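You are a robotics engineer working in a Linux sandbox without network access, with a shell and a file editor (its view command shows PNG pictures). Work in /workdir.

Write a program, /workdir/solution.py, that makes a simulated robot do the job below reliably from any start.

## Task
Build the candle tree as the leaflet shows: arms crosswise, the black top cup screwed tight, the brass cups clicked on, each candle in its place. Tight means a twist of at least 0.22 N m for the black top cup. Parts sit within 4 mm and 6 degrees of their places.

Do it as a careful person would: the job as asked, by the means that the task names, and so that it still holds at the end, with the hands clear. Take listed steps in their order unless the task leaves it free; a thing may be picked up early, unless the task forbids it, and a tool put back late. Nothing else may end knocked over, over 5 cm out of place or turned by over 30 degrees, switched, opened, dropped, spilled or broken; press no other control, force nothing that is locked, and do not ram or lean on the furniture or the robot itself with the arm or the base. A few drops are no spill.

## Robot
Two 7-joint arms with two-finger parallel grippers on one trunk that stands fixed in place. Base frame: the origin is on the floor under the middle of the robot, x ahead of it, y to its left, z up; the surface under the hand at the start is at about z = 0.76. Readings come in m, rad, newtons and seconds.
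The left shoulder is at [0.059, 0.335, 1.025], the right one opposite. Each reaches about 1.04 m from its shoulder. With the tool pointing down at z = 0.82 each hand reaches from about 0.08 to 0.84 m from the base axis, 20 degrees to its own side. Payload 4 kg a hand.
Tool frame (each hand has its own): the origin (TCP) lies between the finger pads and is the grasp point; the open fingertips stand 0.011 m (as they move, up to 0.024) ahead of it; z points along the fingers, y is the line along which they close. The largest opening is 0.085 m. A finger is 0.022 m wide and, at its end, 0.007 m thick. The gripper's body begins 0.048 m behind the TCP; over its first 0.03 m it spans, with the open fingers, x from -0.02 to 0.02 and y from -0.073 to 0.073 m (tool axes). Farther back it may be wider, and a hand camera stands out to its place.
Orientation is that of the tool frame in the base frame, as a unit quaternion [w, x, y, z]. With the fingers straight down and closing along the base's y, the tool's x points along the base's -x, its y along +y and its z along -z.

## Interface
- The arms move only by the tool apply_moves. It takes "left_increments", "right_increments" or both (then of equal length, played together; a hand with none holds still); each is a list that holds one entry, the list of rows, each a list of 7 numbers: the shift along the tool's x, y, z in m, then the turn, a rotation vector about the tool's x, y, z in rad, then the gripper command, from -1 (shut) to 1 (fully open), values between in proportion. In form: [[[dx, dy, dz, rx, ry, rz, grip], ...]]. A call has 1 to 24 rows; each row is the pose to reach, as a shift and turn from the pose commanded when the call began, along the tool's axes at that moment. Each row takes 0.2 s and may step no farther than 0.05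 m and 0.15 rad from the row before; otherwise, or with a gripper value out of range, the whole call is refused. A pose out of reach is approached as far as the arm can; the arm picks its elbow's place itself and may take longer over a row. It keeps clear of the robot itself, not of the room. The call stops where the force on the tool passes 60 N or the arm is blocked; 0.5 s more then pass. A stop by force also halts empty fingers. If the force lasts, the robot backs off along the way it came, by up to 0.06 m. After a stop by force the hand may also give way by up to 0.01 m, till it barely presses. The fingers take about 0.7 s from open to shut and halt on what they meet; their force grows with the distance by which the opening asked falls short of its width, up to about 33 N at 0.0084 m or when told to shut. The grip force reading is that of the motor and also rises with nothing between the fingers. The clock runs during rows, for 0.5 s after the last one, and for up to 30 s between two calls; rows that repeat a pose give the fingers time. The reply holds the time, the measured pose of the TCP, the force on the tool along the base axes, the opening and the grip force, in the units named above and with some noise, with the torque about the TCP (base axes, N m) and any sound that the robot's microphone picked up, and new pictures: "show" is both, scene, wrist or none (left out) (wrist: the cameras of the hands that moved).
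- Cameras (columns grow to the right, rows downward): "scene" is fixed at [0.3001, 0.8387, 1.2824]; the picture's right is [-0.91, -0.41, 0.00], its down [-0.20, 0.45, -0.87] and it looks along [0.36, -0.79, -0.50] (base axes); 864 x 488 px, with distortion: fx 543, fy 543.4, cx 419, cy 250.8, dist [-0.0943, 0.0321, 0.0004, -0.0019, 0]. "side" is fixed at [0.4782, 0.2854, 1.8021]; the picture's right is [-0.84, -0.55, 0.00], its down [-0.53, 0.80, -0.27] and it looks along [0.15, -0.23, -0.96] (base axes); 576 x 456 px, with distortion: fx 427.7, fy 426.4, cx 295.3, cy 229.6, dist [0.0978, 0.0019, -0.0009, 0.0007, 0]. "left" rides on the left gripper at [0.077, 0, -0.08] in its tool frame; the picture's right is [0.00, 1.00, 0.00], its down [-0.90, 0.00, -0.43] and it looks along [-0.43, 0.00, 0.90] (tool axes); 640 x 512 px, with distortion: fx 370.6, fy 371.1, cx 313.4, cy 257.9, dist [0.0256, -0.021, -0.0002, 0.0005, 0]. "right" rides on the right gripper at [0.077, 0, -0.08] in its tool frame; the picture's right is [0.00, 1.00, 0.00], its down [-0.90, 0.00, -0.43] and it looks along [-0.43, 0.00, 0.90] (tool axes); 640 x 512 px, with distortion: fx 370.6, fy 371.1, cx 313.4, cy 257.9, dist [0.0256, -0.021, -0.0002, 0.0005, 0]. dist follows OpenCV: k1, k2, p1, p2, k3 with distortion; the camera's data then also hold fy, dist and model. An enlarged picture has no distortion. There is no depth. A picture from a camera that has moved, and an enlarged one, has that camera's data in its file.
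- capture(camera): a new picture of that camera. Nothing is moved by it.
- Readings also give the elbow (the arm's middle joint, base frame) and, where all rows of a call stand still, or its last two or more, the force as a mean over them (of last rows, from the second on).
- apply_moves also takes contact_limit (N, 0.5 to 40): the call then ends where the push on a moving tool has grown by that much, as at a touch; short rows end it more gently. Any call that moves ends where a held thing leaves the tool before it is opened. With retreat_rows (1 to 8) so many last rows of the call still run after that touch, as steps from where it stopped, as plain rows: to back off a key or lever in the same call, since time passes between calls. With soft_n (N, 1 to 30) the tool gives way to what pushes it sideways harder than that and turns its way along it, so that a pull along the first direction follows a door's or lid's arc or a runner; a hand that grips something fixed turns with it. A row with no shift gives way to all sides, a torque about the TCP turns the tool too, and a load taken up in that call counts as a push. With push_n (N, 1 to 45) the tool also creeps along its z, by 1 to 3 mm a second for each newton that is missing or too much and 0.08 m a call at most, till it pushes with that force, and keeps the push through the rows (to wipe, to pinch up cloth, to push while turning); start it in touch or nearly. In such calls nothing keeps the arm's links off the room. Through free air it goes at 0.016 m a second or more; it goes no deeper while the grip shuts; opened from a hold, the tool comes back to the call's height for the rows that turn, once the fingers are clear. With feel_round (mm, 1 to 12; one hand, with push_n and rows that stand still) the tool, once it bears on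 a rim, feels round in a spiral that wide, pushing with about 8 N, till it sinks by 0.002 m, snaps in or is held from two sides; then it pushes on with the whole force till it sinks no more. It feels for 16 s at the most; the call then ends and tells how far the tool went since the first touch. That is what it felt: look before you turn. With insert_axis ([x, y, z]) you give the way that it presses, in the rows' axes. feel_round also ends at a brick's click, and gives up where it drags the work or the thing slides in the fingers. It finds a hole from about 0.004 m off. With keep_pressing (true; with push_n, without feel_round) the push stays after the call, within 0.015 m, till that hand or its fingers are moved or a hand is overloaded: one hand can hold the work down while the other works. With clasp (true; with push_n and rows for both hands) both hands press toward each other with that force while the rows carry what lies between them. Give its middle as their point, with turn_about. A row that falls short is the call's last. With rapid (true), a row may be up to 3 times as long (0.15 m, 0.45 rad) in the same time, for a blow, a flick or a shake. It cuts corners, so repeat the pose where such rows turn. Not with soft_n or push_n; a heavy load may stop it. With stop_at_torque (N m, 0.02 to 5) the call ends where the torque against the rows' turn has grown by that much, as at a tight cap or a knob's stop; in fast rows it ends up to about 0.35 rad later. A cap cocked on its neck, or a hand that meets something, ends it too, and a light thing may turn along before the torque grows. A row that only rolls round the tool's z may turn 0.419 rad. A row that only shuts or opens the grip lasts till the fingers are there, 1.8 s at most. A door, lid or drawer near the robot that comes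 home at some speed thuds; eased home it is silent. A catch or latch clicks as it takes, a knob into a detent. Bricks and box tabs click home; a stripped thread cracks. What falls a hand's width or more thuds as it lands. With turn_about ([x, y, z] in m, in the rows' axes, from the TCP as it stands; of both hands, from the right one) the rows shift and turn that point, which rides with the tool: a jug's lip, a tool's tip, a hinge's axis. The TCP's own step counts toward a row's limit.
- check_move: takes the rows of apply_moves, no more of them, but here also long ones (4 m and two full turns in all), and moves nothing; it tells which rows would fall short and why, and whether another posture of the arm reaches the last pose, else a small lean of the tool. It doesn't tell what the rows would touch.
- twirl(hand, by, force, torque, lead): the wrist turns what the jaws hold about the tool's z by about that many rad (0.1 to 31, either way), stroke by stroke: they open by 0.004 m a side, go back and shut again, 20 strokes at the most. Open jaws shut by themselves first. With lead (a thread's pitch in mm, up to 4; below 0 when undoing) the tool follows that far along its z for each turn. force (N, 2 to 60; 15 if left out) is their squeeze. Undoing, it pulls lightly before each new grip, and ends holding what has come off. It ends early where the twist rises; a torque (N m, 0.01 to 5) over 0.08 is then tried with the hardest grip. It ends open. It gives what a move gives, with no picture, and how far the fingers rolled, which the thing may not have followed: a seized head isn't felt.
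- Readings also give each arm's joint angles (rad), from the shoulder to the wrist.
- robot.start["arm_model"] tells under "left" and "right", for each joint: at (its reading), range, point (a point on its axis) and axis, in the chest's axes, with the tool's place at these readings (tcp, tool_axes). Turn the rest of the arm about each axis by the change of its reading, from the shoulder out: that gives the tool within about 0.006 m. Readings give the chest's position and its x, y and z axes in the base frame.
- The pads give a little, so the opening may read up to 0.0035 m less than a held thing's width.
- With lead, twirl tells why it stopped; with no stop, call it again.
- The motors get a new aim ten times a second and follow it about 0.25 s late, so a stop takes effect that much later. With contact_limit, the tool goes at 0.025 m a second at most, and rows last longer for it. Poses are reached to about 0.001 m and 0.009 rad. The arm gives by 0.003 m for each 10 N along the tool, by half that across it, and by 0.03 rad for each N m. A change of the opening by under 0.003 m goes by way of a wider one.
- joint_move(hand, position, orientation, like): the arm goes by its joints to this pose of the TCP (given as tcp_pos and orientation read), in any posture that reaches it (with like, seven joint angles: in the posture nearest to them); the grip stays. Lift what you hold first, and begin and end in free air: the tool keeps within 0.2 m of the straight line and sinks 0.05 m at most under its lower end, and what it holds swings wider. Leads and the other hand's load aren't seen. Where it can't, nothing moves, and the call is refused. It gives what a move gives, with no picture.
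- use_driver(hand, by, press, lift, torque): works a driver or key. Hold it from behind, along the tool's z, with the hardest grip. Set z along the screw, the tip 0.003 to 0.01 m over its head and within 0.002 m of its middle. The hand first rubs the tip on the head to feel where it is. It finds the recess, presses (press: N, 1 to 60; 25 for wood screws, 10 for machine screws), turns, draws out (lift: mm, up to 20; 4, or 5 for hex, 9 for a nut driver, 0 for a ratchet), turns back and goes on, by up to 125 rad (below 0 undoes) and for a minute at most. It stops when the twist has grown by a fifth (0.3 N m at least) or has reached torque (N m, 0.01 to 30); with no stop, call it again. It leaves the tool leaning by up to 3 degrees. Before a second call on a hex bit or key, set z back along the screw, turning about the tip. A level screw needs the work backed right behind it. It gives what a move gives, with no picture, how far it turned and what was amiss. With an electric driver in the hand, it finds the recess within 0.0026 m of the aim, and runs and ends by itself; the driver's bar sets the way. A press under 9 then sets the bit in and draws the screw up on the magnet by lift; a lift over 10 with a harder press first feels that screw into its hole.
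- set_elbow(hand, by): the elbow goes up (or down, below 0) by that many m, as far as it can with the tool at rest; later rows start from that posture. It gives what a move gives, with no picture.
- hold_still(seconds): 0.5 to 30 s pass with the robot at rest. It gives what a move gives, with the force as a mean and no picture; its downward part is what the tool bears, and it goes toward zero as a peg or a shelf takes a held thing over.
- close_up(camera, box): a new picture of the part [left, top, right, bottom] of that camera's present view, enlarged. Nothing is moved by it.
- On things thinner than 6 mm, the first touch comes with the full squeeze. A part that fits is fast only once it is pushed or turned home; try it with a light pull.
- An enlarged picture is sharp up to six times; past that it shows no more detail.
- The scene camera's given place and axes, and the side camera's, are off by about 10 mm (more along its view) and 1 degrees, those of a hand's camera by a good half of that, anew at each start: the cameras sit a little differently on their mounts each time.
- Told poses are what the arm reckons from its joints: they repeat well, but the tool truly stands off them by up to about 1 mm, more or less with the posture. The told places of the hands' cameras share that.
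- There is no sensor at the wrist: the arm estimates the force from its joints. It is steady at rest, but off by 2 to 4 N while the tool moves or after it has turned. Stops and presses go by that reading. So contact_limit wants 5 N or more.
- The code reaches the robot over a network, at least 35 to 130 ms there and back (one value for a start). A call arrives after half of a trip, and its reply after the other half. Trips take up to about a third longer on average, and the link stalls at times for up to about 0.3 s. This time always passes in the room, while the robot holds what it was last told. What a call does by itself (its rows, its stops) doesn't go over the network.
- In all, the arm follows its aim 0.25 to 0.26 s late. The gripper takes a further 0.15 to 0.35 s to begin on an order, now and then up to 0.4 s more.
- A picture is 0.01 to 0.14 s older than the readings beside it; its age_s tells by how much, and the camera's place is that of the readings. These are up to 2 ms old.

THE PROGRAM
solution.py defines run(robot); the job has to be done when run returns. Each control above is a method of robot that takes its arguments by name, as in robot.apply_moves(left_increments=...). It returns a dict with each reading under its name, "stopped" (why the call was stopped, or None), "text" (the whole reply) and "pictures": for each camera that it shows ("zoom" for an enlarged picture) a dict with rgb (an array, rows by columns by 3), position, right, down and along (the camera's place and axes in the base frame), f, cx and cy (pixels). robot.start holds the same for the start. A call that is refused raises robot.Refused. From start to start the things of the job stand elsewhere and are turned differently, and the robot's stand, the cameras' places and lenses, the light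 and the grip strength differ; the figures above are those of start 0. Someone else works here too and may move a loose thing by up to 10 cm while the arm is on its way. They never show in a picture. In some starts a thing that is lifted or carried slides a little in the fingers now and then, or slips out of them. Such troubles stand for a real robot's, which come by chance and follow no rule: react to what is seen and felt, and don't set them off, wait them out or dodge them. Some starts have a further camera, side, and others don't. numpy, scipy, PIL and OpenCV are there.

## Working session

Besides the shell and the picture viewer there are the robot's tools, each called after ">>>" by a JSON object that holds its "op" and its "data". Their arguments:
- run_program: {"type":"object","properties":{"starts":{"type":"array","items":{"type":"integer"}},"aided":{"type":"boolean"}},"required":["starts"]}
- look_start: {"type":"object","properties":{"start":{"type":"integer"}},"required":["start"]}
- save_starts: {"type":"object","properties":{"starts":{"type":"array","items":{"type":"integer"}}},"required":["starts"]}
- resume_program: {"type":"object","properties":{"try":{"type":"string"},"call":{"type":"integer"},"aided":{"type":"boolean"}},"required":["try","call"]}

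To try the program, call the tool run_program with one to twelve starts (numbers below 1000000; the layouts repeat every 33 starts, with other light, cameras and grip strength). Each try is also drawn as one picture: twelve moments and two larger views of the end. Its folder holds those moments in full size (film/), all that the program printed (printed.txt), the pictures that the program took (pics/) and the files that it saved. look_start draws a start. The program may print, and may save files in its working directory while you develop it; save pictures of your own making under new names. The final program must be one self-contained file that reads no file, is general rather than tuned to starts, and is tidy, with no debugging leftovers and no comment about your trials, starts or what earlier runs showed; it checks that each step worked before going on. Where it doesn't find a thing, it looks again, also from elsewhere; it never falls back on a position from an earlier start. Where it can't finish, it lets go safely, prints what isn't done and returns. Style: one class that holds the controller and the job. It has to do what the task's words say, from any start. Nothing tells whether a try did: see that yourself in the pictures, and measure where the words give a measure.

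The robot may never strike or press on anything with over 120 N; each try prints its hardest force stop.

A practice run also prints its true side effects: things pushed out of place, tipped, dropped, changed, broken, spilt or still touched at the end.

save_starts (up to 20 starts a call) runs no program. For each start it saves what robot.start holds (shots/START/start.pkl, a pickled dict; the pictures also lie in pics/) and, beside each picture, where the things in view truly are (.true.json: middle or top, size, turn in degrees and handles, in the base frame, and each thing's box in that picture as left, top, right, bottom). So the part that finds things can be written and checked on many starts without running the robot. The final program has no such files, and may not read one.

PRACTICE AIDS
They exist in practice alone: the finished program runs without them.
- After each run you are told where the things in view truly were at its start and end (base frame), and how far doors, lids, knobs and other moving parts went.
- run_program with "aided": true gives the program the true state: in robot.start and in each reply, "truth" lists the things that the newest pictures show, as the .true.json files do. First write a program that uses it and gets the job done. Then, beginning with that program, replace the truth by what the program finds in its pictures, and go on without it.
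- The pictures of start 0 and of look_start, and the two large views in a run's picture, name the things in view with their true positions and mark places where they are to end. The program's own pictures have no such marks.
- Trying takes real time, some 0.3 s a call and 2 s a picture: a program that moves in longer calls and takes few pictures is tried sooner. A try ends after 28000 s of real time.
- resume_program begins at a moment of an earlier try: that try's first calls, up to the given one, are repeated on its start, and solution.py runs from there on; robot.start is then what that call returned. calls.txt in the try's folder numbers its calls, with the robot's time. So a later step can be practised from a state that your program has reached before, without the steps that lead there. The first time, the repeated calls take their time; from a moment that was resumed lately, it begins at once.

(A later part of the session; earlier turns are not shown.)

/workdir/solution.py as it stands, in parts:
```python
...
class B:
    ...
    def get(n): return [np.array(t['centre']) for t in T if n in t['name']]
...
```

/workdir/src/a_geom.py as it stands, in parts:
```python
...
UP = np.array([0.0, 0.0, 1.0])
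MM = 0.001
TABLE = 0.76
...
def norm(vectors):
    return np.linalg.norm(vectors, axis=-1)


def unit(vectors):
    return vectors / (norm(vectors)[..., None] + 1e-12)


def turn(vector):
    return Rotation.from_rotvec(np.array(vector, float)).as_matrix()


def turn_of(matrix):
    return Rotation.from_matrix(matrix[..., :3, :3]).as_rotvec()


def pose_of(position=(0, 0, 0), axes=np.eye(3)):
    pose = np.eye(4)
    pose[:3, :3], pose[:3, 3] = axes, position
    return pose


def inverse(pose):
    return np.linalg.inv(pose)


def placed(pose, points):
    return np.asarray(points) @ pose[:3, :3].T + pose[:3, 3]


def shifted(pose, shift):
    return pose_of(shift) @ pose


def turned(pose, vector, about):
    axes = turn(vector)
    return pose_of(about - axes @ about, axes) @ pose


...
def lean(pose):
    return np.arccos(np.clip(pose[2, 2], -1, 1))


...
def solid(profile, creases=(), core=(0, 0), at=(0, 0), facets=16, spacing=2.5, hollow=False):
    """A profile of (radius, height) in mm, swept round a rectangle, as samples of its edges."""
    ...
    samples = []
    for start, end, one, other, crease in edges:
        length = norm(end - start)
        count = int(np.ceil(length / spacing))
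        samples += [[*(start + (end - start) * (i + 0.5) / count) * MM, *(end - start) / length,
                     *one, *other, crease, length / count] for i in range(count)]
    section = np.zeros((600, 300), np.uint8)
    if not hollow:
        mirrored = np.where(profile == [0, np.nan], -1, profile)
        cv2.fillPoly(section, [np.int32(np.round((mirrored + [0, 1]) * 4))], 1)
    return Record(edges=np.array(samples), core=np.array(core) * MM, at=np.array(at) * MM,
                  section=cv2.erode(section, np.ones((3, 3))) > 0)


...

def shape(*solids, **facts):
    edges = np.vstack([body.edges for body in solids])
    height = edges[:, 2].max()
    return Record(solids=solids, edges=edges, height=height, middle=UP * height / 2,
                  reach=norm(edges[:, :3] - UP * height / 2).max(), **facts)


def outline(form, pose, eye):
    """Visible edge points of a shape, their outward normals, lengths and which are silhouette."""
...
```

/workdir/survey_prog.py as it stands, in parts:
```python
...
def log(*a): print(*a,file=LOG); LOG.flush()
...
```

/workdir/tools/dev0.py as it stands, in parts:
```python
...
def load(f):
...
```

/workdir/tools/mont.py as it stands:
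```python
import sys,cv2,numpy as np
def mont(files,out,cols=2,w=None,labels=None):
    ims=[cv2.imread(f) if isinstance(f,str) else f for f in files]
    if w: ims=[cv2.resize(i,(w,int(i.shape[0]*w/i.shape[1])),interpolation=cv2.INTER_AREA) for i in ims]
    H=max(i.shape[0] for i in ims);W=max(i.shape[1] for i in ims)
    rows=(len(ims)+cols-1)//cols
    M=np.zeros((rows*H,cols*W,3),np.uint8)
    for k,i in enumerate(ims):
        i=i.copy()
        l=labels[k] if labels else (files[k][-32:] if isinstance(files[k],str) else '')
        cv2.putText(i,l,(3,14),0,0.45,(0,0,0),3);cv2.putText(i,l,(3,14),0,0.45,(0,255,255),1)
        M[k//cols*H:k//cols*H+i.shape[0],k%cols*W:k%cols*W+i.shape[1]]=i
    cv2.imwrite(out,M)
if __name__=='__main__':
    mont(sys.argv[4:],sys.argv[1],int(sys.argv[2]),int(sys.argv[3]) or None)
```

View /workdir/v/a.png

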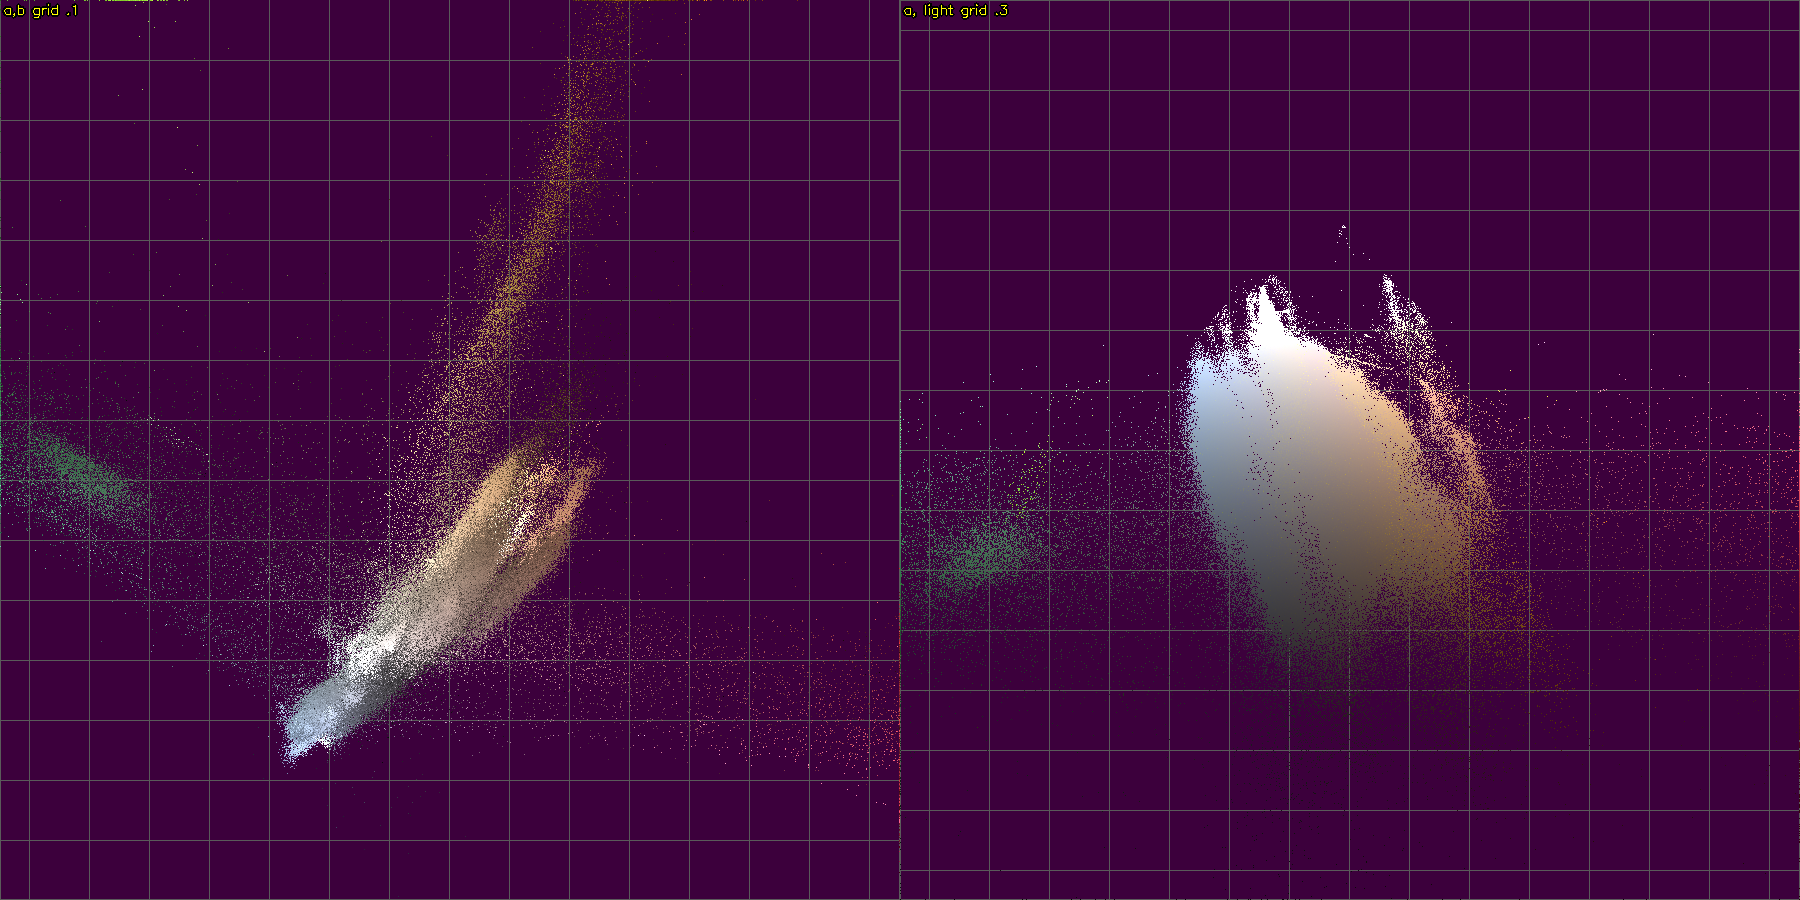

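```bash
cd /workdir && python3 - <<'E'
s=open('src/a_geom.py').read()
s=s.replace("""        mirrored = np.where(profile == [0, np.nan], -1, profile)
        cv2.fillPoly(section, [np.int32(np.round((mirrored + [0, 1]) * 4))], 1)""","""        cv2.fillPoly(section, [np.int32(np.round((profile + [0, 1]) * 4))], 1)""")
open('src/a_geom.py','w').write(s)
E
cat > src/b_parts.py <<'E'
from a_geom import *  #-


def bead(outside, creases, **facts):
    top = outside[-1][1]
    profile = [(6.3, 2), (7.8, 0), *outside, (7.8, top), (6.3, top - 2), (6.3, 2)]
    return shape(solid(profile, creases), sort="bead", **facts)


def cup(outside, **facts):
    profile = [(0, 0), *outside, (14, 12), (14, 30), (12.1, 30), (10.6, 27), (10.6, 12), (0, 12)]
    return shape(solid(profile, (4, 6, 7)), sort="cup", width=28 * MM, **facts)


def candle(colour):
    profile = [(0, 0), (9, 0), (10.2, 2), (10.2, 66), (8.1, 71.5), (2.4, 76.3), (0, 76.3)]
    return shape(solid(profile, facets=10), sort="candle", colour=colour, radius=10.2 * MM,
                 width=20.4 * MM, name=colour + " candle")


def arm(span, name):
    bar = solid([(0, 0), (7.2, 0), (7.2, 10), (0, 10)], (2,), (span + 6.6, 6.6), facets=5)
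    hole = solid([(1, 10), (0, 10), (0, 0)], (1,), (4.35, 4.35), facets=1, hollow=True)
    studs = [solid([(0, 10), (3, 10), (3, 18), (0, 18)], (2,), at=(x, 0), facets=5)
             for x in (-span, span)]
    return shape(bar, hole, *studs, sort="arm", colour="walnut", radius=14 * MM, width=28 * MM,
                 span=span * MM, name=name)


BASE = shape(solid([(0, 0), (70, 0), (70, 9.3), (68.6, 10.5), (12, 22), (0, 22)], facets=24),
             solid([(0, 24), (0, 124)], core=(4, 4), facets=1),
             solid([(3.6, 140.5), (3.05, 142), (0, 142)], (1,), facets=6),
             sort="base", colour="slate", radius=70 * MM, width=8 * MM, name="base")
GREEN_BEAD = bead([(18.3, 0), (19.9, 3.2), (20, 13), (12, 30)], (5, 6, 7), colour="green",
                  radius=20 * MM, width=40 * MM, name="green bead")
RED_BEAD = bead([(11, 0), (17, 6), (19.5, 13), (19.5, 23), (17, 30), (11, 36)], (7, 8, 9),
                colour="red", radius=19.5 * MM, width=39 * MM, name="red bead")
WHITE_BEAD = bead([(11.5, 0), (13, 2), (13, 24), (11.5, 26)], (6, 7), colour="white",
                  radius=13 * MM, width=26 * MM, name="white bead")
LONG_ARM, SHORT_ARM = arm(98, "long arm"), arm(60, "short arm")
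TOP_CUP = cup([(9, 0), (9, 9.5), (15.2, 9.5), (17.5, 12)], colour="black", radius=17.5 * MM,
              name="black top cup")
BRASS_CUP = cup([(8.5, 0), (8.5, 9.5), (18.5, 9.5), (21, 12)], colour="brass", radius=21 * MM,
                name="brass cup")
GREEN_CANDLE, WHITE_CANDLE, RED_CANDLE = candle("green"), candle("white"), candle("red")


def fingertip(opening):
    """How far the fingertips stand ahead of the TCP."""
    return np.interp(opening, (0, 0.03, 0.04, 0.055, 0.07, 0.085),
                     (0.0243, 0.0235, 0.0224, 0.02, 0.0163, 0.0111))


def finger_boxes(opening):
    """Pad, finger and knuckle of the finger on the tool's +y side, as pairs of corners."""
    inner, tip = opening / 2, fingertip(opening)
    knuckle = 0.062 + 0.13 * opening
    return [((-0.011, inner, tip - 0.038), (0.011, inner + 0.007, tip)),
            ((-0.008, inner + 0.007, tip - 0.038), (0.008, inner + 0.013, tip - 0.005)),
            ((-0.014, inner + 0.002, tip - 0.06), (0.014, inner + 0.032, tip - 0.038)),
            ((-0.02, 0.0, -0.095), (0.02, knuckle, tip - 0.058))]


def corners(low, high):
    return np.stack(np.meshgrid(*zip(low, high)), -1).reshape(-1, 3)
E
cat > src/c_vision.py <<'E'
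from b_parts import *  #-


# ---------------------------------------------------------------------------------------------
# Pictures
# ---------------------------------------------------------------------------------------------

MOUNT = pose_of((0.0769, 0, -0.079), turn((0, -0.4448, 0)) @ turn(UP * np.pi / 2))
CELL = 2 * MM
MAP_CORNER = np.array([0.2, -0.8])
MAP_SIZE = (440, 840)


def view_of(picture):
    """A picture without distortion, at several scales, with its lens."""
    lens = np.array([[picture["f"], 0, picture["cx"] - 0.5],
                     [0, picture.get("fy", picture["f"]), picture["cy"] - 0.5], [0, 0, 1]])
    image = np.asarray(picture["rgb"], np.float32)
    if picture.get("dist") is not None:
        maps = cv2.initUndistortRectifyMap(lens, np.array(picture["dist"], float), None, lens,
                                           image.shape[1::-1], cv2.CV_32F)
        image = cv2.remap(image, *maps, cv2.INTER_CUBIC, borderMode=cv2.BORDER_REPLICATE)
    levels = [cv2.GaussianBlur(np.clip(image, 0, 255), (0, 0), 0.6)]
    for _ in range(4):
        levels.append(cv2.pyrDown(levels[-1]))
    return Record(levels=levels, lens=lens, size=np.array(image.shape[1::-1]), pose=MOUNT,
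                  clear=np.ones(image.shape[:2], np.uint8), tone=np.zeros(3))


def project(view, points):
    pixels = (points - view.pose[:3, 3]) @ view.pose[:3, :3] @ view.lens.T
    return pixels[..., :2] / np.maximum(pixels[..., 2:], 0.005)


def sampled(image, pixels, **how):
    return cv2.remap(image, pixels.astype(np.float32), None, cv2.INTER_LINEAR, **how)


def paint(mask, view, points, value):
    hull = cv2.convexHull(np.int32(np.round(project(view, points))))
    cv2.fillConvexPoly(mask, hull, value)
    cv2.polylines(mask, [hull], True, value, 3)


def tones(colours):
    """Redness, yellowness and lightness on a logarithmic scale."""
    return np.log(colours + 8) @ np.float32([[1, 0, 1 / 3], [-1, 1, 1 / 3], [0, -1, 1 / 3]])


def situate(view, mount, tool, opening, table_tone):
    """Gives a view its place in the room, its fingers' mask and the table's tone in it."""
    view.pose = mount
    for box in finger_boxes(opening):
        for side in (1, -1):
            paint(view.clear, view, corners(*box) * (1, side, 1), 0)
    view.pose, view.tool = tool @ mount, tool
    seen = tones(view.levels[3]).reshape(-1, 3)
    table = seen[(np.abs(seen - table_tone) < (0.05, 0.05, 0.6)).all(1)]
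    view.tone = np.median(table, 0) if len(table) > 0.15 * len(seen) else table_tone
    return view


def tinted(colour, view, colours):
    """Which pixels show a material, judged against the tone of the table."""
    red, yellow, light = np.moveaxis(tones(colours) - view.tone, -1, 0)
    grey = (np.abs(red + 0.12) < 0.11) & (np.abs(yellow - red) < 0.1)
    return {"red": lambda: (red > 0.35) & (yellow < 0.05),
            "green": lambda: (red < -0.3) & (yellow > 0),
            "brass": lambda: (yellow - red > 0.17) & (red > -0.14) & (yellow > 0.1),
            "white": lambda: (red > -0.175) & (red < -0.05) & (np.abs(yellow + 0.03) < 0.105)
            & (light > -0.2) & (yellow - red + 0.15 * light > 0.035),
            "black": lambda: grey & (light < -0.55),
            "slate": lambda: grey & (red < -0.06) & (red > -0.2) & (light < 0),
            "walnut": lambda: (red > 0.06) & (red < 0.3) & (np.abs(yellow - red + 0.11) < 0.07),
            "mat": lambda: (red < -0.14) & (red > -0.33) & (yellow < -0.11) & (light > -0.7),
            "table": lambda: (np.abs(red) < 0.075) & (np.abs(yellow - 0.85 * red) < 0.04)
            & (light > -0.9)}[colour]()


def edges_near(view, points, normals, reach):
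    """Offsets and strengths of the picture's edges along each normal, and the colours there."""
    pixel = abs(np.median((points - view.pose[:3, 3]) @ view.pose[:3, 2])) / view.lens[0, 0]
    reach = max(reach, 2 * pixel)
    level = int(np.clip(np.log2(reach / pixel / 5), 0, len(view.levels) - 1))
    step = 0.7 * pixel * 2 ** level
    count = int(np.ceil(reach / step)) + 3
    along = np.arange(-count, count + 1) * step
    pixels = project(view, points[:, None] + normals[:, None] * along[:, None])
    seen = sampled(view.clear, pixels[:, count - 2:count + 3]).all(1)
    colours = sampled(view.levels[level], pixels / 2 ** level, borderMode=cv2.BORDER_REPLICATE)
    change = norm(colours[:, 3:-1] - colours[:, 1:-3])
    before, here, after = change[:, :-2], change[:, 1:-1], change[:, 2:]
    peak = (here > before) & (here >= after) & seen[:, None]
    fraction = np.clip((after - before) / (4 * here - 2 * before - 2 * after + 1e-6), -0.5, 0.5)
    return Record(offset=along[3:-3] + step * fraction, seen=seen, pixel=pixel, reach=reach,
                  strength=peak * here / (norm(colours[:, 3:-3]) + 60),
                  inner=colours[:, :-6], outer=colours[:, 6:])


def best_edges(found, expected=0.0):
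    """For each point the distance to its likeliest edge, and how far that can be trusted."""
    miss = found.offset - np.reshape(expected, (-1, 1))
    merit = np.minimum(found.strength, 0.25) ** 0.7 * np.exp(-2 * (miss / found.reach) ** 2)
    choice = np.arange(len(miss)), merit.argmax(1)
    trust = np.clip(found.strength[choice] / 0.07 - 0.25, 0, 1)
    return miss[choice], trust / (1 + (2.5 * miss[choice] / found.reach) ** 2) ** 2


def find_mount(views):
    """Where a camera sits on its hand, from the edges of the open fingers' pads."""
    lines = [((11, 44.14, -25), (11, 44.14, 6), 16), ((11, 49.23, -25), (11, 49.23, 6), 16),
             ((11, 45, -26.18), (11, 48.3, -26.18), 4), ((-7, 42.6, 11.14), (7, 42.6, 11.14), 10),
             ((-10.81, 42.6, -22), (-10.81, 42.6, 6), 12)]
    samples = np.array([np.multiply([point * MM, unit(np.subtract(end, start))], (1, side, 1))
                        for side in (1, -1) for start, end, count in lines
                        for point in np.linspace(start, end, count)])
    points, tangents = samples[:, 0], samples[:, 1]
    view = Record(**vars(views[0]))
    view.levels = [np.mean(same, 0) for same in zip(*(each.levels for each in views))]
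    normals = unit(np.cross(tangents, points - MOUNT[:3, 3]))
    shifts = np.mgrid[-12:13, -12:13, -20:21].reshape(3, -1).T * MM
    light = np.log(view.levels[1].mean(2) + 20)
    one, other = (sampled(light, project(view, points + side * normals - shifts[:, None]) / 2,
                          borderMode=cv2.BORDER_REPLICATE) for side in (-MM, MM))
    view.pose = shifted(MOUNT, shifts[np.minimum(np.abs(one - other), 0.35).sum(1).argmax()])
    for reach in (2, 1.5, 1, 1, 0.7, 0.7):
        eye = view.pose[:3, 3]
        normals = unit(np.cross(tangents, points - eye))
        miss, trust = best_edges(edges_near(view, points, normals, reach * MM))
        slope = -np.hstack([normals, np.cross(points - eye, normals)])
        step = np.linalg.solve(slope.T * trust @ slope + 2e-4 * np.eye(6), slope.T @ (trust * miss))
        view.pose = shifted(turned(view.pose, step[3:], eye), step[:3])
    return view.pose, trust.mean()


def fit(form, pose, views, reaches, spread, prior=None):
    """Moves a shape till its edges lie on those of the views.

    The search narrows through reaches (mm). Spread tells how far the pose may be from the prior:
    three shifts in mm and three turns in rad. Quality is the share of the edges that were found.
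    """
    prior = pose if prior is None else prior
    stiffness = (np.array(spread) * (MM, MM, MM, 1, 1, 1)) ** -2.0
    shares = []
    for reach in reaches:
        middle = placed(pose, form.middle)
        matches = []
        for view in views:
            points, normals, lengths, rim = outline(form, pose, view.pose[:3, 3])
            if len(points) < 8:
                continue
            found = edges_near(view, points, normals, reach * MM)
            if form is not BASE:
                inside = tinted(form.colour, view, found.inner[rim])
                found.strength[rim] = np.where(inside, found.strength[rim],
                                               np.minimum(found.strength[rim], 0.045))
            slope = np.hstack([normals, np.cross(points - middle, normals)])
            matches.append((found, slope, lengths))
        strayed = np.r_[middle - placed(prior, form.middle), turn_of(pose @ inverse(prior))]
        step = np.zeros(6)
        for _ in range(3):
            normal, pull, shares = np.diag(stiffness), -stiffness * (strayed + step), []
            for found, slope, lengths in matches:
                miss, trust = best_edges(found, slope @ step)
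                weight = 0.3 * trust * lengths / ((0.25 * found.reach) ** 2 + (0.15 * MM) ** 2)
                normal, pull = normal + slope.T * weight @ slope, pull + slope.T @ (weight * miss)
                if found.seen.sum() > 15:
                    shares.append(trust @ lengths / (found.seen @ lengths))
            step += np.linalg.solve(normal, pull)
        pose = shifted(turned(pose, step[3:], middle), step[:3])
    return Record(form=form, pose=pose, quality=np.mean(sorted(shares)[-3:]) if shares else 0.0)


# ---------------------------------------------------------------------------------------------
# Finding the parts on the table
# ---------------------------------------------------------------------------------------------

def from_above(view, mask, height):
    """A picture's mask, laid on the map's cells at a height over the table."""
    plane = np.array([[0, CELL, MAP_CORNER[0]], [CELL, 0, MAP_CORNER[1]], [0, 0, TABLE + height]])
    plane[:, 2] -= view.pose[:3, 3]
    return cv2.warpPerspective(mask.astype(np.uint8), view.lens @ view.pose[:3, :3].T @ plane,
                               MAP_SIZE[::-1], flags=cv2.INTER_NEAREST | cv2.WARP_INVERSE_MAP)


def patches(views, masks, height, radius, half_length=0.0):
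    """Places and headings where the masks agree on a round or oblong patch, best first."""
    votes = sum(from_above(view, mask & view.clear, height) for view, mask in zip(views, masks))
    voters = sum(from_above(view, view.clear, height) for view in views)
    share = cv2.pyrDown(np.float32(votes / np.maximum(voters, 1.5)))
    size = int((half_length + radius + 0.02) / CELL / 2)
    x, y = np.mgrid[-size:size + 1, -size:size + 1] * 2 * CELL
    angles = np.linspace(0, np.pi, 1 + int(half_length * 450), endpoint=False)
    scores = []
    for angle in angles:
        along, across = x * np.cos(angle) + y * np.sin(angle), y * np.cos(angle) - x * np.sin(angle)
        beyond = np.hypot(np.maximum(np.abs(along) - half_length, 0), across) - radius
        body, ring = beyond < 0, (beyond > 0.003) & (beyond < 0.015)
        scores.append(cv2.filter2D(share, -1, body / body.sum() - ring / ring.sum()))
    best, angle = np.max(scores, 0), angles[np.argmax(scores, 0)]
    cells = np.argwhere((best > 0.2) & (best >= cv2.dilate(best, np.ones((7, 7)))))
    cells = cells[np.argsort(-best[tuple(cells.T)])]
    return [(np.r_[MAP_CORNER + cell * 2 * CELL, TABLE + height], angle[tuple(cell)])
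            for cell in cells]


def guesses(form, views, count):
    """Groups of poses in which a part may be: one group a place, the usual attitude first."""
    masks = [tinted(form.colour, view, view.levels[0]) for view in views]

    def at(places, attitudes):
        turns = [[turn(UP * (angle + yaw)) @ turn(tip) for yaw, tip in attitudes]
                 for _, angle in places]
        return [[pose_of(middle - axes @ form.middle, axes) for axes in group]
                for (middle, _), group in zip(places[:count + 3], turns)]

    if form is BASE:
        places = patches(views, masks, 0.01, form.radius)
        return [[pose_of(middle - 0.01 * UP)] for middle, _ in places[:6]]
    if form.sort == "arm":
        return at(patches(views, masks, 0.018, form.radius, form.span),
                  [(0, (roll, 0, 0)) for roll in (0, 0.5, -0.5, 1.57, -1.57, 2.6, -2.6)])
    if form.sort == "candle":
        return (at(patches(views, masks, 0.045, form.radius), [(0, (0, 0, 0))])
                + at(patches(views, masks, 0.016, form.radius, 0.027),
                     [(0, (0, tip, 0)) for tip in (1.57, -1.57, 1.1, -1.1, 2, -2)]))
    tips = (1.57,) if form in (RED_BEAD, WHITE_BEAD) else (0.85, 1.85)
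    return at(patches(views, masks, form.height / 2 + 0.004, form.radius),
              [(0, (0, 0, 0)), (0, (0, np.pi, 0))]
              + [(yaw, (0, tip, 0)) for tip in tips for yaw in np.arange(9) * 0.7])


def spine(part):
    """Points along the longest line through a part."""
    form = part.form
    half = ((form.span, 0, 0) if form.sort == "arm"
            else UP * max(form.height / 2 - form.radius, 0))
    return placed(part.pose, form.middle + np.linspace(-1, 1, 15)[:, None] * half)


def gap(one, other):
    return norm(spine(one)[:, None] - spine(other)).min() - one.form.radius - other.form.radius


def best_views(views, point, count=4):
    showing = [view for view in views if sampled(view.clear, project(view, point)[None, None])[0, 0]]
    return sorted(showing, key=lambda view: norm(view.pose[:3, 3] - point))[:count]


def find(form, views, count):
    """Everything in the views that could be such a part, best first."""
    spread = (8, 8, 0.5, 0.003, 0.003, 0.001) if form is BASE else (8, 8, 8, 0.4, 0.4, 0.4)
    found = []
    for group in guesses(form, views, count):
        near = best_views(views, placed(group[0], form.middle))
        tries = []
        for pose in group:
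            tries.append(fit(form, pose, near, (8, 5, 3), spread))
            if tries[0].quality > 0.8 and form.sort != "candle":
                break
        tries = [fit(form, each.pose, near, (4, 3, 2, 1.5), spread)
                 for each in sorted(tries, key=lambda each: -each.quality)[:3]]
        found.append(max(tries, key=lambda each: each.quality))
    return sorted(found, key=lambda each: -each.quality)
E
python3 - <<'E'
s=open('/workdir/src/c_vision.py').read()
s=s.replace("if form in (RED_BEAD, WHITE_BEAD) else","if form.reversible else")
open('/workdir/src/c_vision.py','w').write(s)
s=open('/workdir/src/a_geom.py').read()
s=s.replace("def shape(*solids, **facts):","def shape(*solids, reversible=False, **facts):").replace("reach=norm(edges[:, :3] - UP * height / 2).max(), **facts)","reach=norm(edges[:, :3] - UP * height / 2).max(), reversible=reversible, **facts)")
open('/workdir/src/a_geom.py','w').write(s)
s=open('/workdir/src/b_parts.py').read()
s=s.replace('name="red bead")','name="red bead", reversible=True)').replace('name="white bead")','name="white bead", reversible=True)')
open('/workdir/src/b_parts.py','w').write(s)
E
cat > tools/dev.py <<'E'
import os
os.environ['OMP_NUM_THREADS']=os.environ['OPENBLAS_NUM_THREADS']='1'
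import sys,json,glob,pickle,time; sys.path[:0]=['/workdir/src','/workdir/tools']
import importlib
globals().update({k:v for k,v in vars(importlib.import_module(sorted(f[:-3] for f in os.listdir('/workdir/src') if f.endswith('.py'))[-1])).items() if not k.startswith('__')})
from mont import mont
cv2.setNumThreads(1)
np.set_printoptions(precision=3,suppress=True,linewidth=200)
FORMS={'candle tree base':BASE,'wide green bead':GREEN_BEAD,'round red bead':RED_BEAD,'slim white bead':WHITE_BEAD,'long wooden arm':LONG_ARM,'short wooden arm':SHORT_ARM,'black top cup':TOP_CUP,'brass candle cup':BRASS_CUP,'green taper candle':GREEN_CANDLE,'white taper candle':WHITE_CANDLE,'red taper candle':RED_CANDLE}
def pic(f):
    j=json.load(open(f[:-3]+'json')); j['rgb']=cv2.imread(f)[...,::-1].copy(); return j
def told(j): return pose_of(j['position'],Rotation.from_matrix(np.array([j['right'],j['down'],j['along']]).T).as_matrix())@inverse(MOUNT)
CAMS=pickle.load(open('/workdir/cams.pkl','rb'))
def survey(s):
    out=[]
    for h in('left','right'):
        P=[pic(f) for f in sorted(glob.glob(f'/workdir/sv/{s}/pics/*_{h}.png'))[1:]]; V=[view_of(p) for p in P]
        tone=np.median([tones(v.levels[3][:40]) for v in V],(0,1,2))
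        out+=[situate(v,CAMS[s,h],told(p),.085,tone) for v,p in zip(V,P)]
    return out
def truth(s):
    T={}
    for f in sorted(glob.glob(f'/workdir/shots/{s%33}/pics/*.true.json')):
        for t in json.load(open(f))['things']: T.setdefault((t['name'],tuple(t['centre'])),t)
    return [T[k] for k in sorted(T)]
def draw(v,parts,scale=1):
    im=cv2.resize(np.uint8(np.clip(v.levels[0],0,255))[...,::-1],None,fx=scale,fy=scale,interpolation=cv2.INTER_CUBIC)
    for p in parts:
        for u in (project(v,outline(p.form,p.pose,v.pose[:3,3])[0])+.5)*scale-.5:
            if np.abs(u).max()<9000: cv2.circle(im,(int(u[0]*16),int(u[1]*16)),12,(255,0,255),-1,cv2.LINE_AA,4)
    return im
def crop(V,p,size=200):
    c=placed(p.pose,p.form.middle); v=(best_views(V,c) or V)[0]; sc=size/(p.form.reach*2.6*900)
    return cv2.getRectSubPix(draw(v,[p],sc),(size,size),tuple(map(float,project(v,c)*sc)))
E
cat > tools/tfind.py <<'E'
from dev import *
from multiprocessing import Pool
def one(s):
    V=survey(s); T=truth(s); t0=time.time(); out=[]
    for n,f in FORMS.items():
        tt=[t for t in T if t['name']==n]; F=find(f,V,len(tt)); used=set()
        for t in tt:
            e=[norm(placed(p.pose,f.middle)-t['centre']) for p in F]; c=[i for i in range(len(F)) if e[i]<.012]
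            if not c: out.append((s,f.name,'MISS',0,0,0,t['tilt'],None,crop(V,Record(form=f,pose=pose_of(t['centre']-f.middle))))); continue
            used|=set(c); p=F[c[0]]; tl=np.degrees(lean(p.pose)); de=min(abs(tl-t['tilt']),abs(180-tl-t['tilt']) if f.reversible else 999)
            out.append((s,f.name,'ok' if e[c[0]]<.003 and de<7 else 'BAD',p.quality,e[c[0]]*1e3,de,t['tilt'],p.pose,crop(V,p)))
        out+=[(s,f.name,'false',p.quality,0,0,0,p.pose,crop(V,p) if p.quality>.4 else None) for i,p in enumerate(F) if i not in used]
    return out,time.time()-t0
if __name__=='__main__':
    S=[int(a) for a in sys.argv[1:]] or range(33)
    R=Pool(2).map(one,S); print('time',np.mean([r[1] for r in R])); R=[x for r in R for x in r[0]]; pickle.dump(R,open('found.pkl','wb')); show=[]
    for f in FORMS.values():
        ok=[r for r in R if r[1]==f.name and r[2]=='ok']; fa=sorted([r for r in R if r[1]==f.name and r[2]=='false'],key=lambda r:-r[3])
        print('%-14s'%f.name,len(ok),'q',np.percentile([r[3] for r in ok],[0,10,50]),'err',np.percentile([r[4] for r in ok],[50,100]).round(1),'tilt',np.percentile([r[5] for r in ok],[50,100]).round(1),'false',len(fa),np.array([r[3] for r in fa[:4]]))
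        show+=[r for r in R if r[1]==f.name and r[2] in('MISS','BAD')]+[r for r in fa[:2] if r[3]>.45]
    print(sum(r[2] in('MISS','BAD') for r in R),'wrong')
    if show: mont([r[-1] for r in show[:54]],'v/a.png',9,None,['%d %s %s %.2f %.0f %.0f/%d'%(r[0],r[1][:1]+r[1].split()[-1][:2],*r[2:7]) for r in show])
E
time python3 tools/tfind.py 0 7 11 19 25 30
```

```text
time 13.828653613726297
base           6 q [0.655 0.68  0.728] err [1.3 3. ] tilt [0.1 0.7] false 30 [0.399 0.361 0.344 0.329]
green bead     2 q [0.571 0.572 0.579] err [1.6 2.8] tilt [0.7 1. ] false 20 [0.47  0.461 0.393 0.346]
red bead       5 q [0.502 0.514 0.572] err [1.1 2.1] tilt [1.1 6.9] false 16 [0.549 0.502 0.476 0.439]
white bead     6 q [0.742 0.749 0.768] err [1.2 2.1] tilt [0.6 1. ] false 18 [0.511 0.435 0.432 0.398]
long arm       4 q [0.49  0.504 0.563] err [1.1 1.5] tilt [0.3 2.5] false 17 [0.426 0.405 0.396 0.396]
short arm      1 q [0.504 0.504 0.504] err [1. 1.] tilt [0.4 0.4] false 21 [0.602 0.553 0.545 0.533]
black top cup  5 q [0.525 0.526 0.594] err [1.1 2.3] tilt [0.5 1.4] false 19 [0.445 0.422 0.416 0.406]
brass cup      20 q [0.477 0.506 0.611] err [1.1 2.4] tilt [0.8 2.8] false 10 [0.31  0.309 0.297 0.282]
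green candle   12 q [0.45  0.48  0.684] err [1.5 2.9] tilt [0.4 1.7] false 48 [0.43  0.422 0.421 0.419]
white candle   10 q [0.586 0.598 0.694] err [1.4 2.3] tilt [0.3 1. ] false 47 [0.653 0.593 0.585 0.526]
red candle     6 q [0.592 0.635 0.691] err [1.4 2.1] tilt [0.4 1.6] false 38 [0.478 0.476 0.401 0.365]
19 wrong
real	0m43.654s
user	1m22.523s
sys	0m0.480s
```

View /workdir/v/a.png

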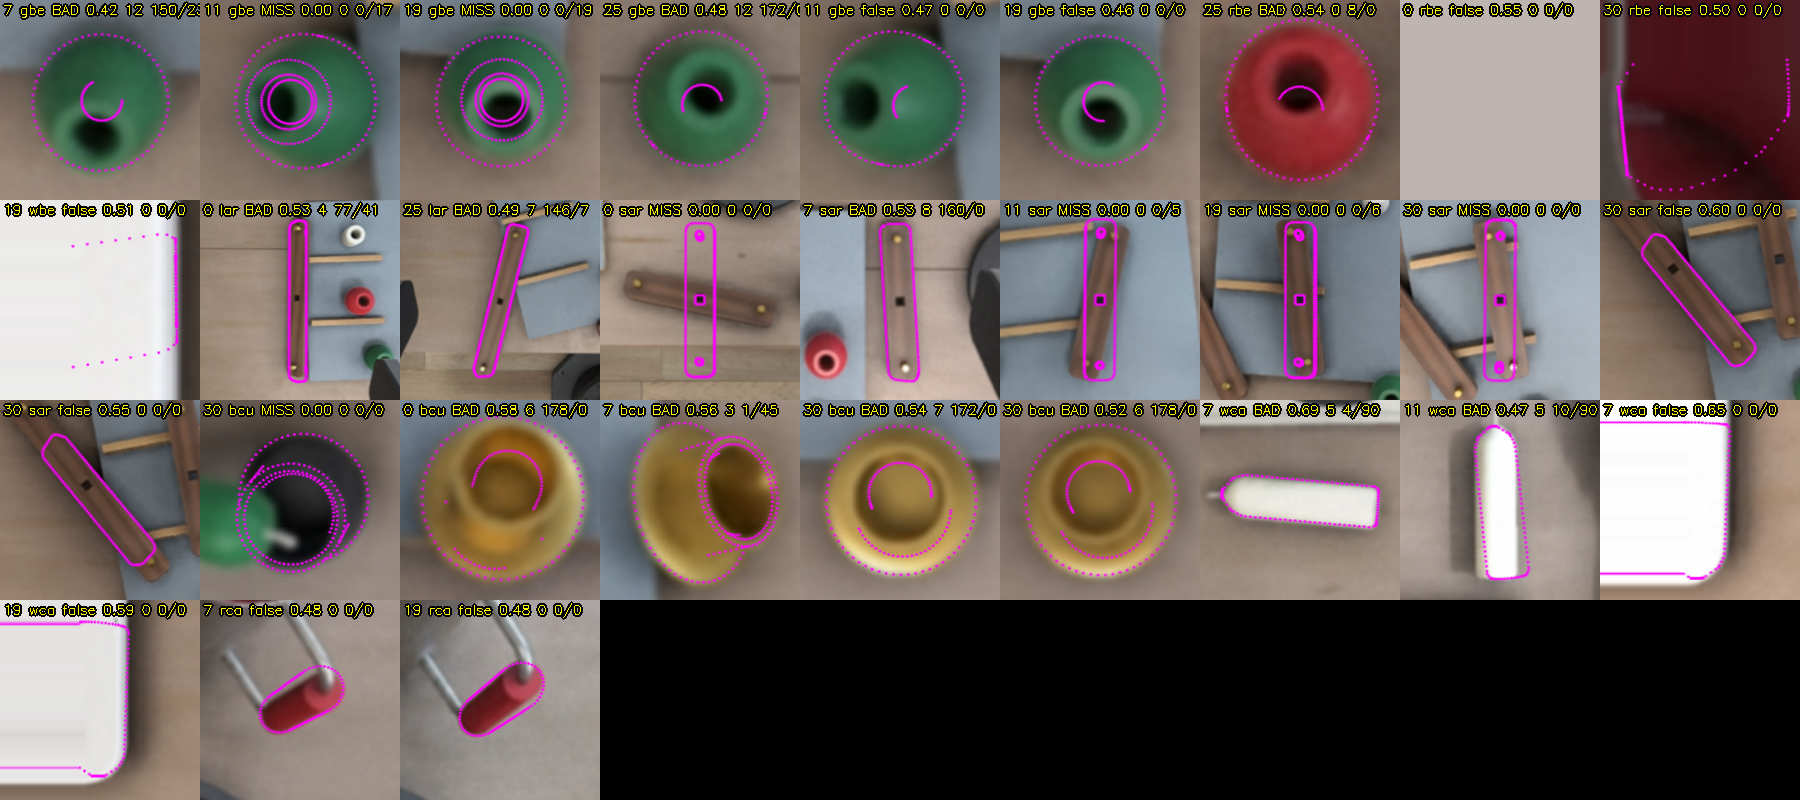

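```bash
cd /workdir && cat > tools/sub.py <<'E'
import re
def sub(path,*pairs):
    s=open(path).read()
    for a,b in zip(pairs[::2],pairs[1::2]):
        assert s.count(a)==1,(s.count(a),a); s=s.replace(a,b)
    open(path,'w').write(s)
def redef(path,*texts):
    """replace whole def (function or method) by name; 'name:' prefix line picks another old name"""
    s=open(path).read()
    for t in texts:
        t=t.strip('\n'); old=None
        if re.match(r'\w+:\n',t+'\n'): old,t=(t+'\n').split(':\n',1); t=t.rstrip('\n')
        name=old or re.search(r'def (\w+)',t)[1]
        m=re.search(r'^( *)def %s\(.*\n(?:(?:\1 .*)?\n)*'%name,s,re.M); assert m,name
        tail=m[0][len(m[0].rstrip('\n')):]
        s=s[:m.start()]+(t+tail if t else '')+s[m.end():]
    open(path,'w').write(s)
E
cd tools && python3 - <<'E'
from sub import *
redef('../src/c_vision.py','''
def fit(form, pose, views, reaches, spread, prior=None):
    """Moves a shape till its edges lie on those of the views.

    The search narrows through reaches (mm). Spread tells how far the pose may be from the prior:
    three shifts in mm and three turns in rad. Of several views each may be a little off by itself.
    Quality is the share of the edges that were found, evidence their length less the missed ones'.
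    """
    prior = pose if prior is None else prior
    slack = [norm(view.pose[:3, 3] - pose[:3, 3]) * (2e-3 if len(views) > 1 else 1e-6)
             for view in views]
    stiffness = np.r_[np.array(spread) * (MM, MM, MM, 1, 1, 1), np.repeat(slack, 2)] ** -2.0
    step, tally = np.zeros(len(stiffness)), []
    for reach in reaches:
        middle = placed(pose, form.middle)
        matches = []
        for index, view in enumerate(views):
            points, normals, lengths, rim = outline(form, pose, view.pose[:3, 3])
            found = edges_near(view, points, normals, reach * MM + 1.5 * slack[index])
            found.reach = max(reach * MM, 2 * found.pixel)
            if form is not BASE:
                inside = tinted(form.colour, view, found.inner[rim])
                found.strength[rim] = np.minimum(found.strength[rim], np.where(inside, 1, 0.045))
            slope = np.zeros((len(points), len(step)))
            slope[:, :6] = np.hstack([normals, np.cross(points - middle, normals)])
            slope[:, 6 + 2 * index:8 + 2 * index] = normals @ view.pose[:3, :2]
            matches.append((found, slope, lengths))
        strayed, step[:6] = np.zeros(len(step)), 0
        strayed[:6] = *(middle - placed(prior, form.middle)), *turn_of(pose @ inverse(prior))
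        for _ in range(3):
            normal, pull, tally = np.diag(stiffness), -stiffness * (strayed + step), []
            for found, slope, lengths in matches:
                miss, trust = best_edges(found, slope @ step)
                weight = 0.5 * trust * lengths / ((0.25 * found.reach) ** 2 + (0.15 * MM) ** 2)
                normal, pull = normal + slope.T * weight @ slope, pull + slope.T @ (weight * miss)
                tally.append((trust @ lengths, max(found.seen @ lengths, 60)))
            step += np.linalg.solve(normal, pull)
        pose = shifted(turned(pose, step[3:6], middle), step[:3])
    hit, whole = np.mean(sorted(tally)[-3:] or [(0, 1)], 0)
    return Record(form=form, pose=pose, quality=hit / whole, evidence=hit - 0.4 * whole)
''','''
def find(form, views, count):
    """Everything in the views that could be such a part lying about, best first."""
    spread = (8, 8, 0.5, 0.003, 0.003, 0.001) if form is BASE else (8, 8, 6, 0.4, 0.4, 0.4)
    found = []
    for group in guesses(form, views, count):
        near = best_views(views, placed(group[0], form.middle))
        if len(near) < 2:
            continue
        tries = [fit(form, group[0], near, (8, 5, 4, 3, 2, 2), spread)]
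        if tries[0].quality < 0.75 or lean(group[0]) > 1:
            rough = [fit(form, pose, near, (8, 5, 3), spread) for pose in group[1:]]
            tries += [fit(form, each.pose, near, (4, 3, 2, 2), spread)
                      for each in sorted(rough, key=lambda each: -each.evidence)[:3]]
        tries = [each for each in tries if -4 * MM < underside(each) - TABLE < 32 * MM]
        found += sorted(tries, key=lambda each: -each.evidence)[:1]
    return sorted(found, key=lambda each: -each.quality)
''','''
def gap(one, other):
    return norm(spine(one)[:, None] - spine(other)).min() - one.form.radius - other.form.radius


def underside(part):
    return placed(part.pose, part.form.edges[:, :3])[:, 2].min()
''')
sub('../src/c_vision.py','else (0.85, 1.85)','else (0.4 if form.sort == "bead" else 0.85, 1.85)')
sub('../src/b_parts.py','(5, 6, 7), colour="green"','(1, 5, 6, 7), colour="green"','(7, 8, 9),','(1, 2, 7, 8, 9),','(6, 7), colour="white"','(1, 6, 7), colour="white"',
'''    profile = [(6.3, 2), (7.8, 0), *outside, (7.8, top), (6.3, top - 2), (6.3, 2)]
    return shape(solid(profile, creases), sort="bead", **facts)''','''    bore = [(6.3, top / 2), (6.3, 2), (7.8, 0)]
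    profile = bore + outside + [(radius, top - level) for radius, level in bore[::-1]]
    creases = [index for ring in rings for index in (ring, len(profile) - 1 - ring)]
    return shape(solid(profile, creases), sort="bead", **facts)''','def bead(outside, creases,','def bead(outside, rings,','(1, 5, 6, 7)','(1, 2, 3)','(1, 2, 7, 8, 9)','(1, 2, 3)','(1, 6, 7)','(1, 2)')
E
cd ..; time python3 tools/tfind.py 0 7 11 19 25 30; cat > tools/tmask.py <<'E'
from dev import *
C=dict(table=(90,90,90),mat=(255,150,0),slate=(120,60,60),black=(0,0,0),red=(0,0,255),green=(0,255,0),brass=(0,255,255),white=(255,255,255),walnut=(0,100,200))
ims=[]
for s,i in ((0,4),(0,0),(7,10),(30,10),(12,5),(25,4)):
    v=survey(s)[i]; im=np.full((512,640,3),(255,0,255),np.uint8)
    for k,c in C.items(): im[tinted(k,v,v.levels[0])]=c
    im[v.clear==0]//=2; ims.append(im)
mont(ims,'v/b.png',3,None,['']*9)
E
python3 tools/tmask.py
```

```text
time 14.531108578046164
base           6 q [0.723 0.733 0.761] err [1.1 2.5] tilt [0.2 0.4] false 9 [0.147 0.127 0.125 0.1  ]Traceback (most recent call last):
  File "/workdir/tools/tfind.py", line 19, in <module>
    print('%-14s'%f.name,len(ok),'q',np.percentile([r[3] for r in ok],[0,10,50]),'err',np.percentile([r[4] for r in ok],[50,100]).round(1),'tilt',np.percentile([r[5] for r in ok],[50,100]).round(1),'false',len(fa),np.array([r[3] for r in fa[:4]]))
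                                     ~~~~~~~~~~~~~^^^^^^^^^^^^^^^^^^^^^^^^^^^^^^
    return _quantile_unchecked(
        a, q, axis, out, overwrite_input, method, keepdims, weights)
    return _ureduce(a,
                    func=_quantile_ureduce_func,
    ...<5 lines>...
                    overwrite_input=overwrite_input,
                    method=method)
    r = func(a, **kwargs)
    result = _quantile(arr,
                       quantiles=q,
    ...<2 lines>...
                       out=out,
                       weights=wgt)
    slices_having_nans = np.isnan(arr[-1, ...])
                                  ~~~^^^^^^^^^
IndexError: index -1 is out of bounds for axis 0 with size 0

real	0m46.580s
user	1m28.288s
sys	0m0.497s
```

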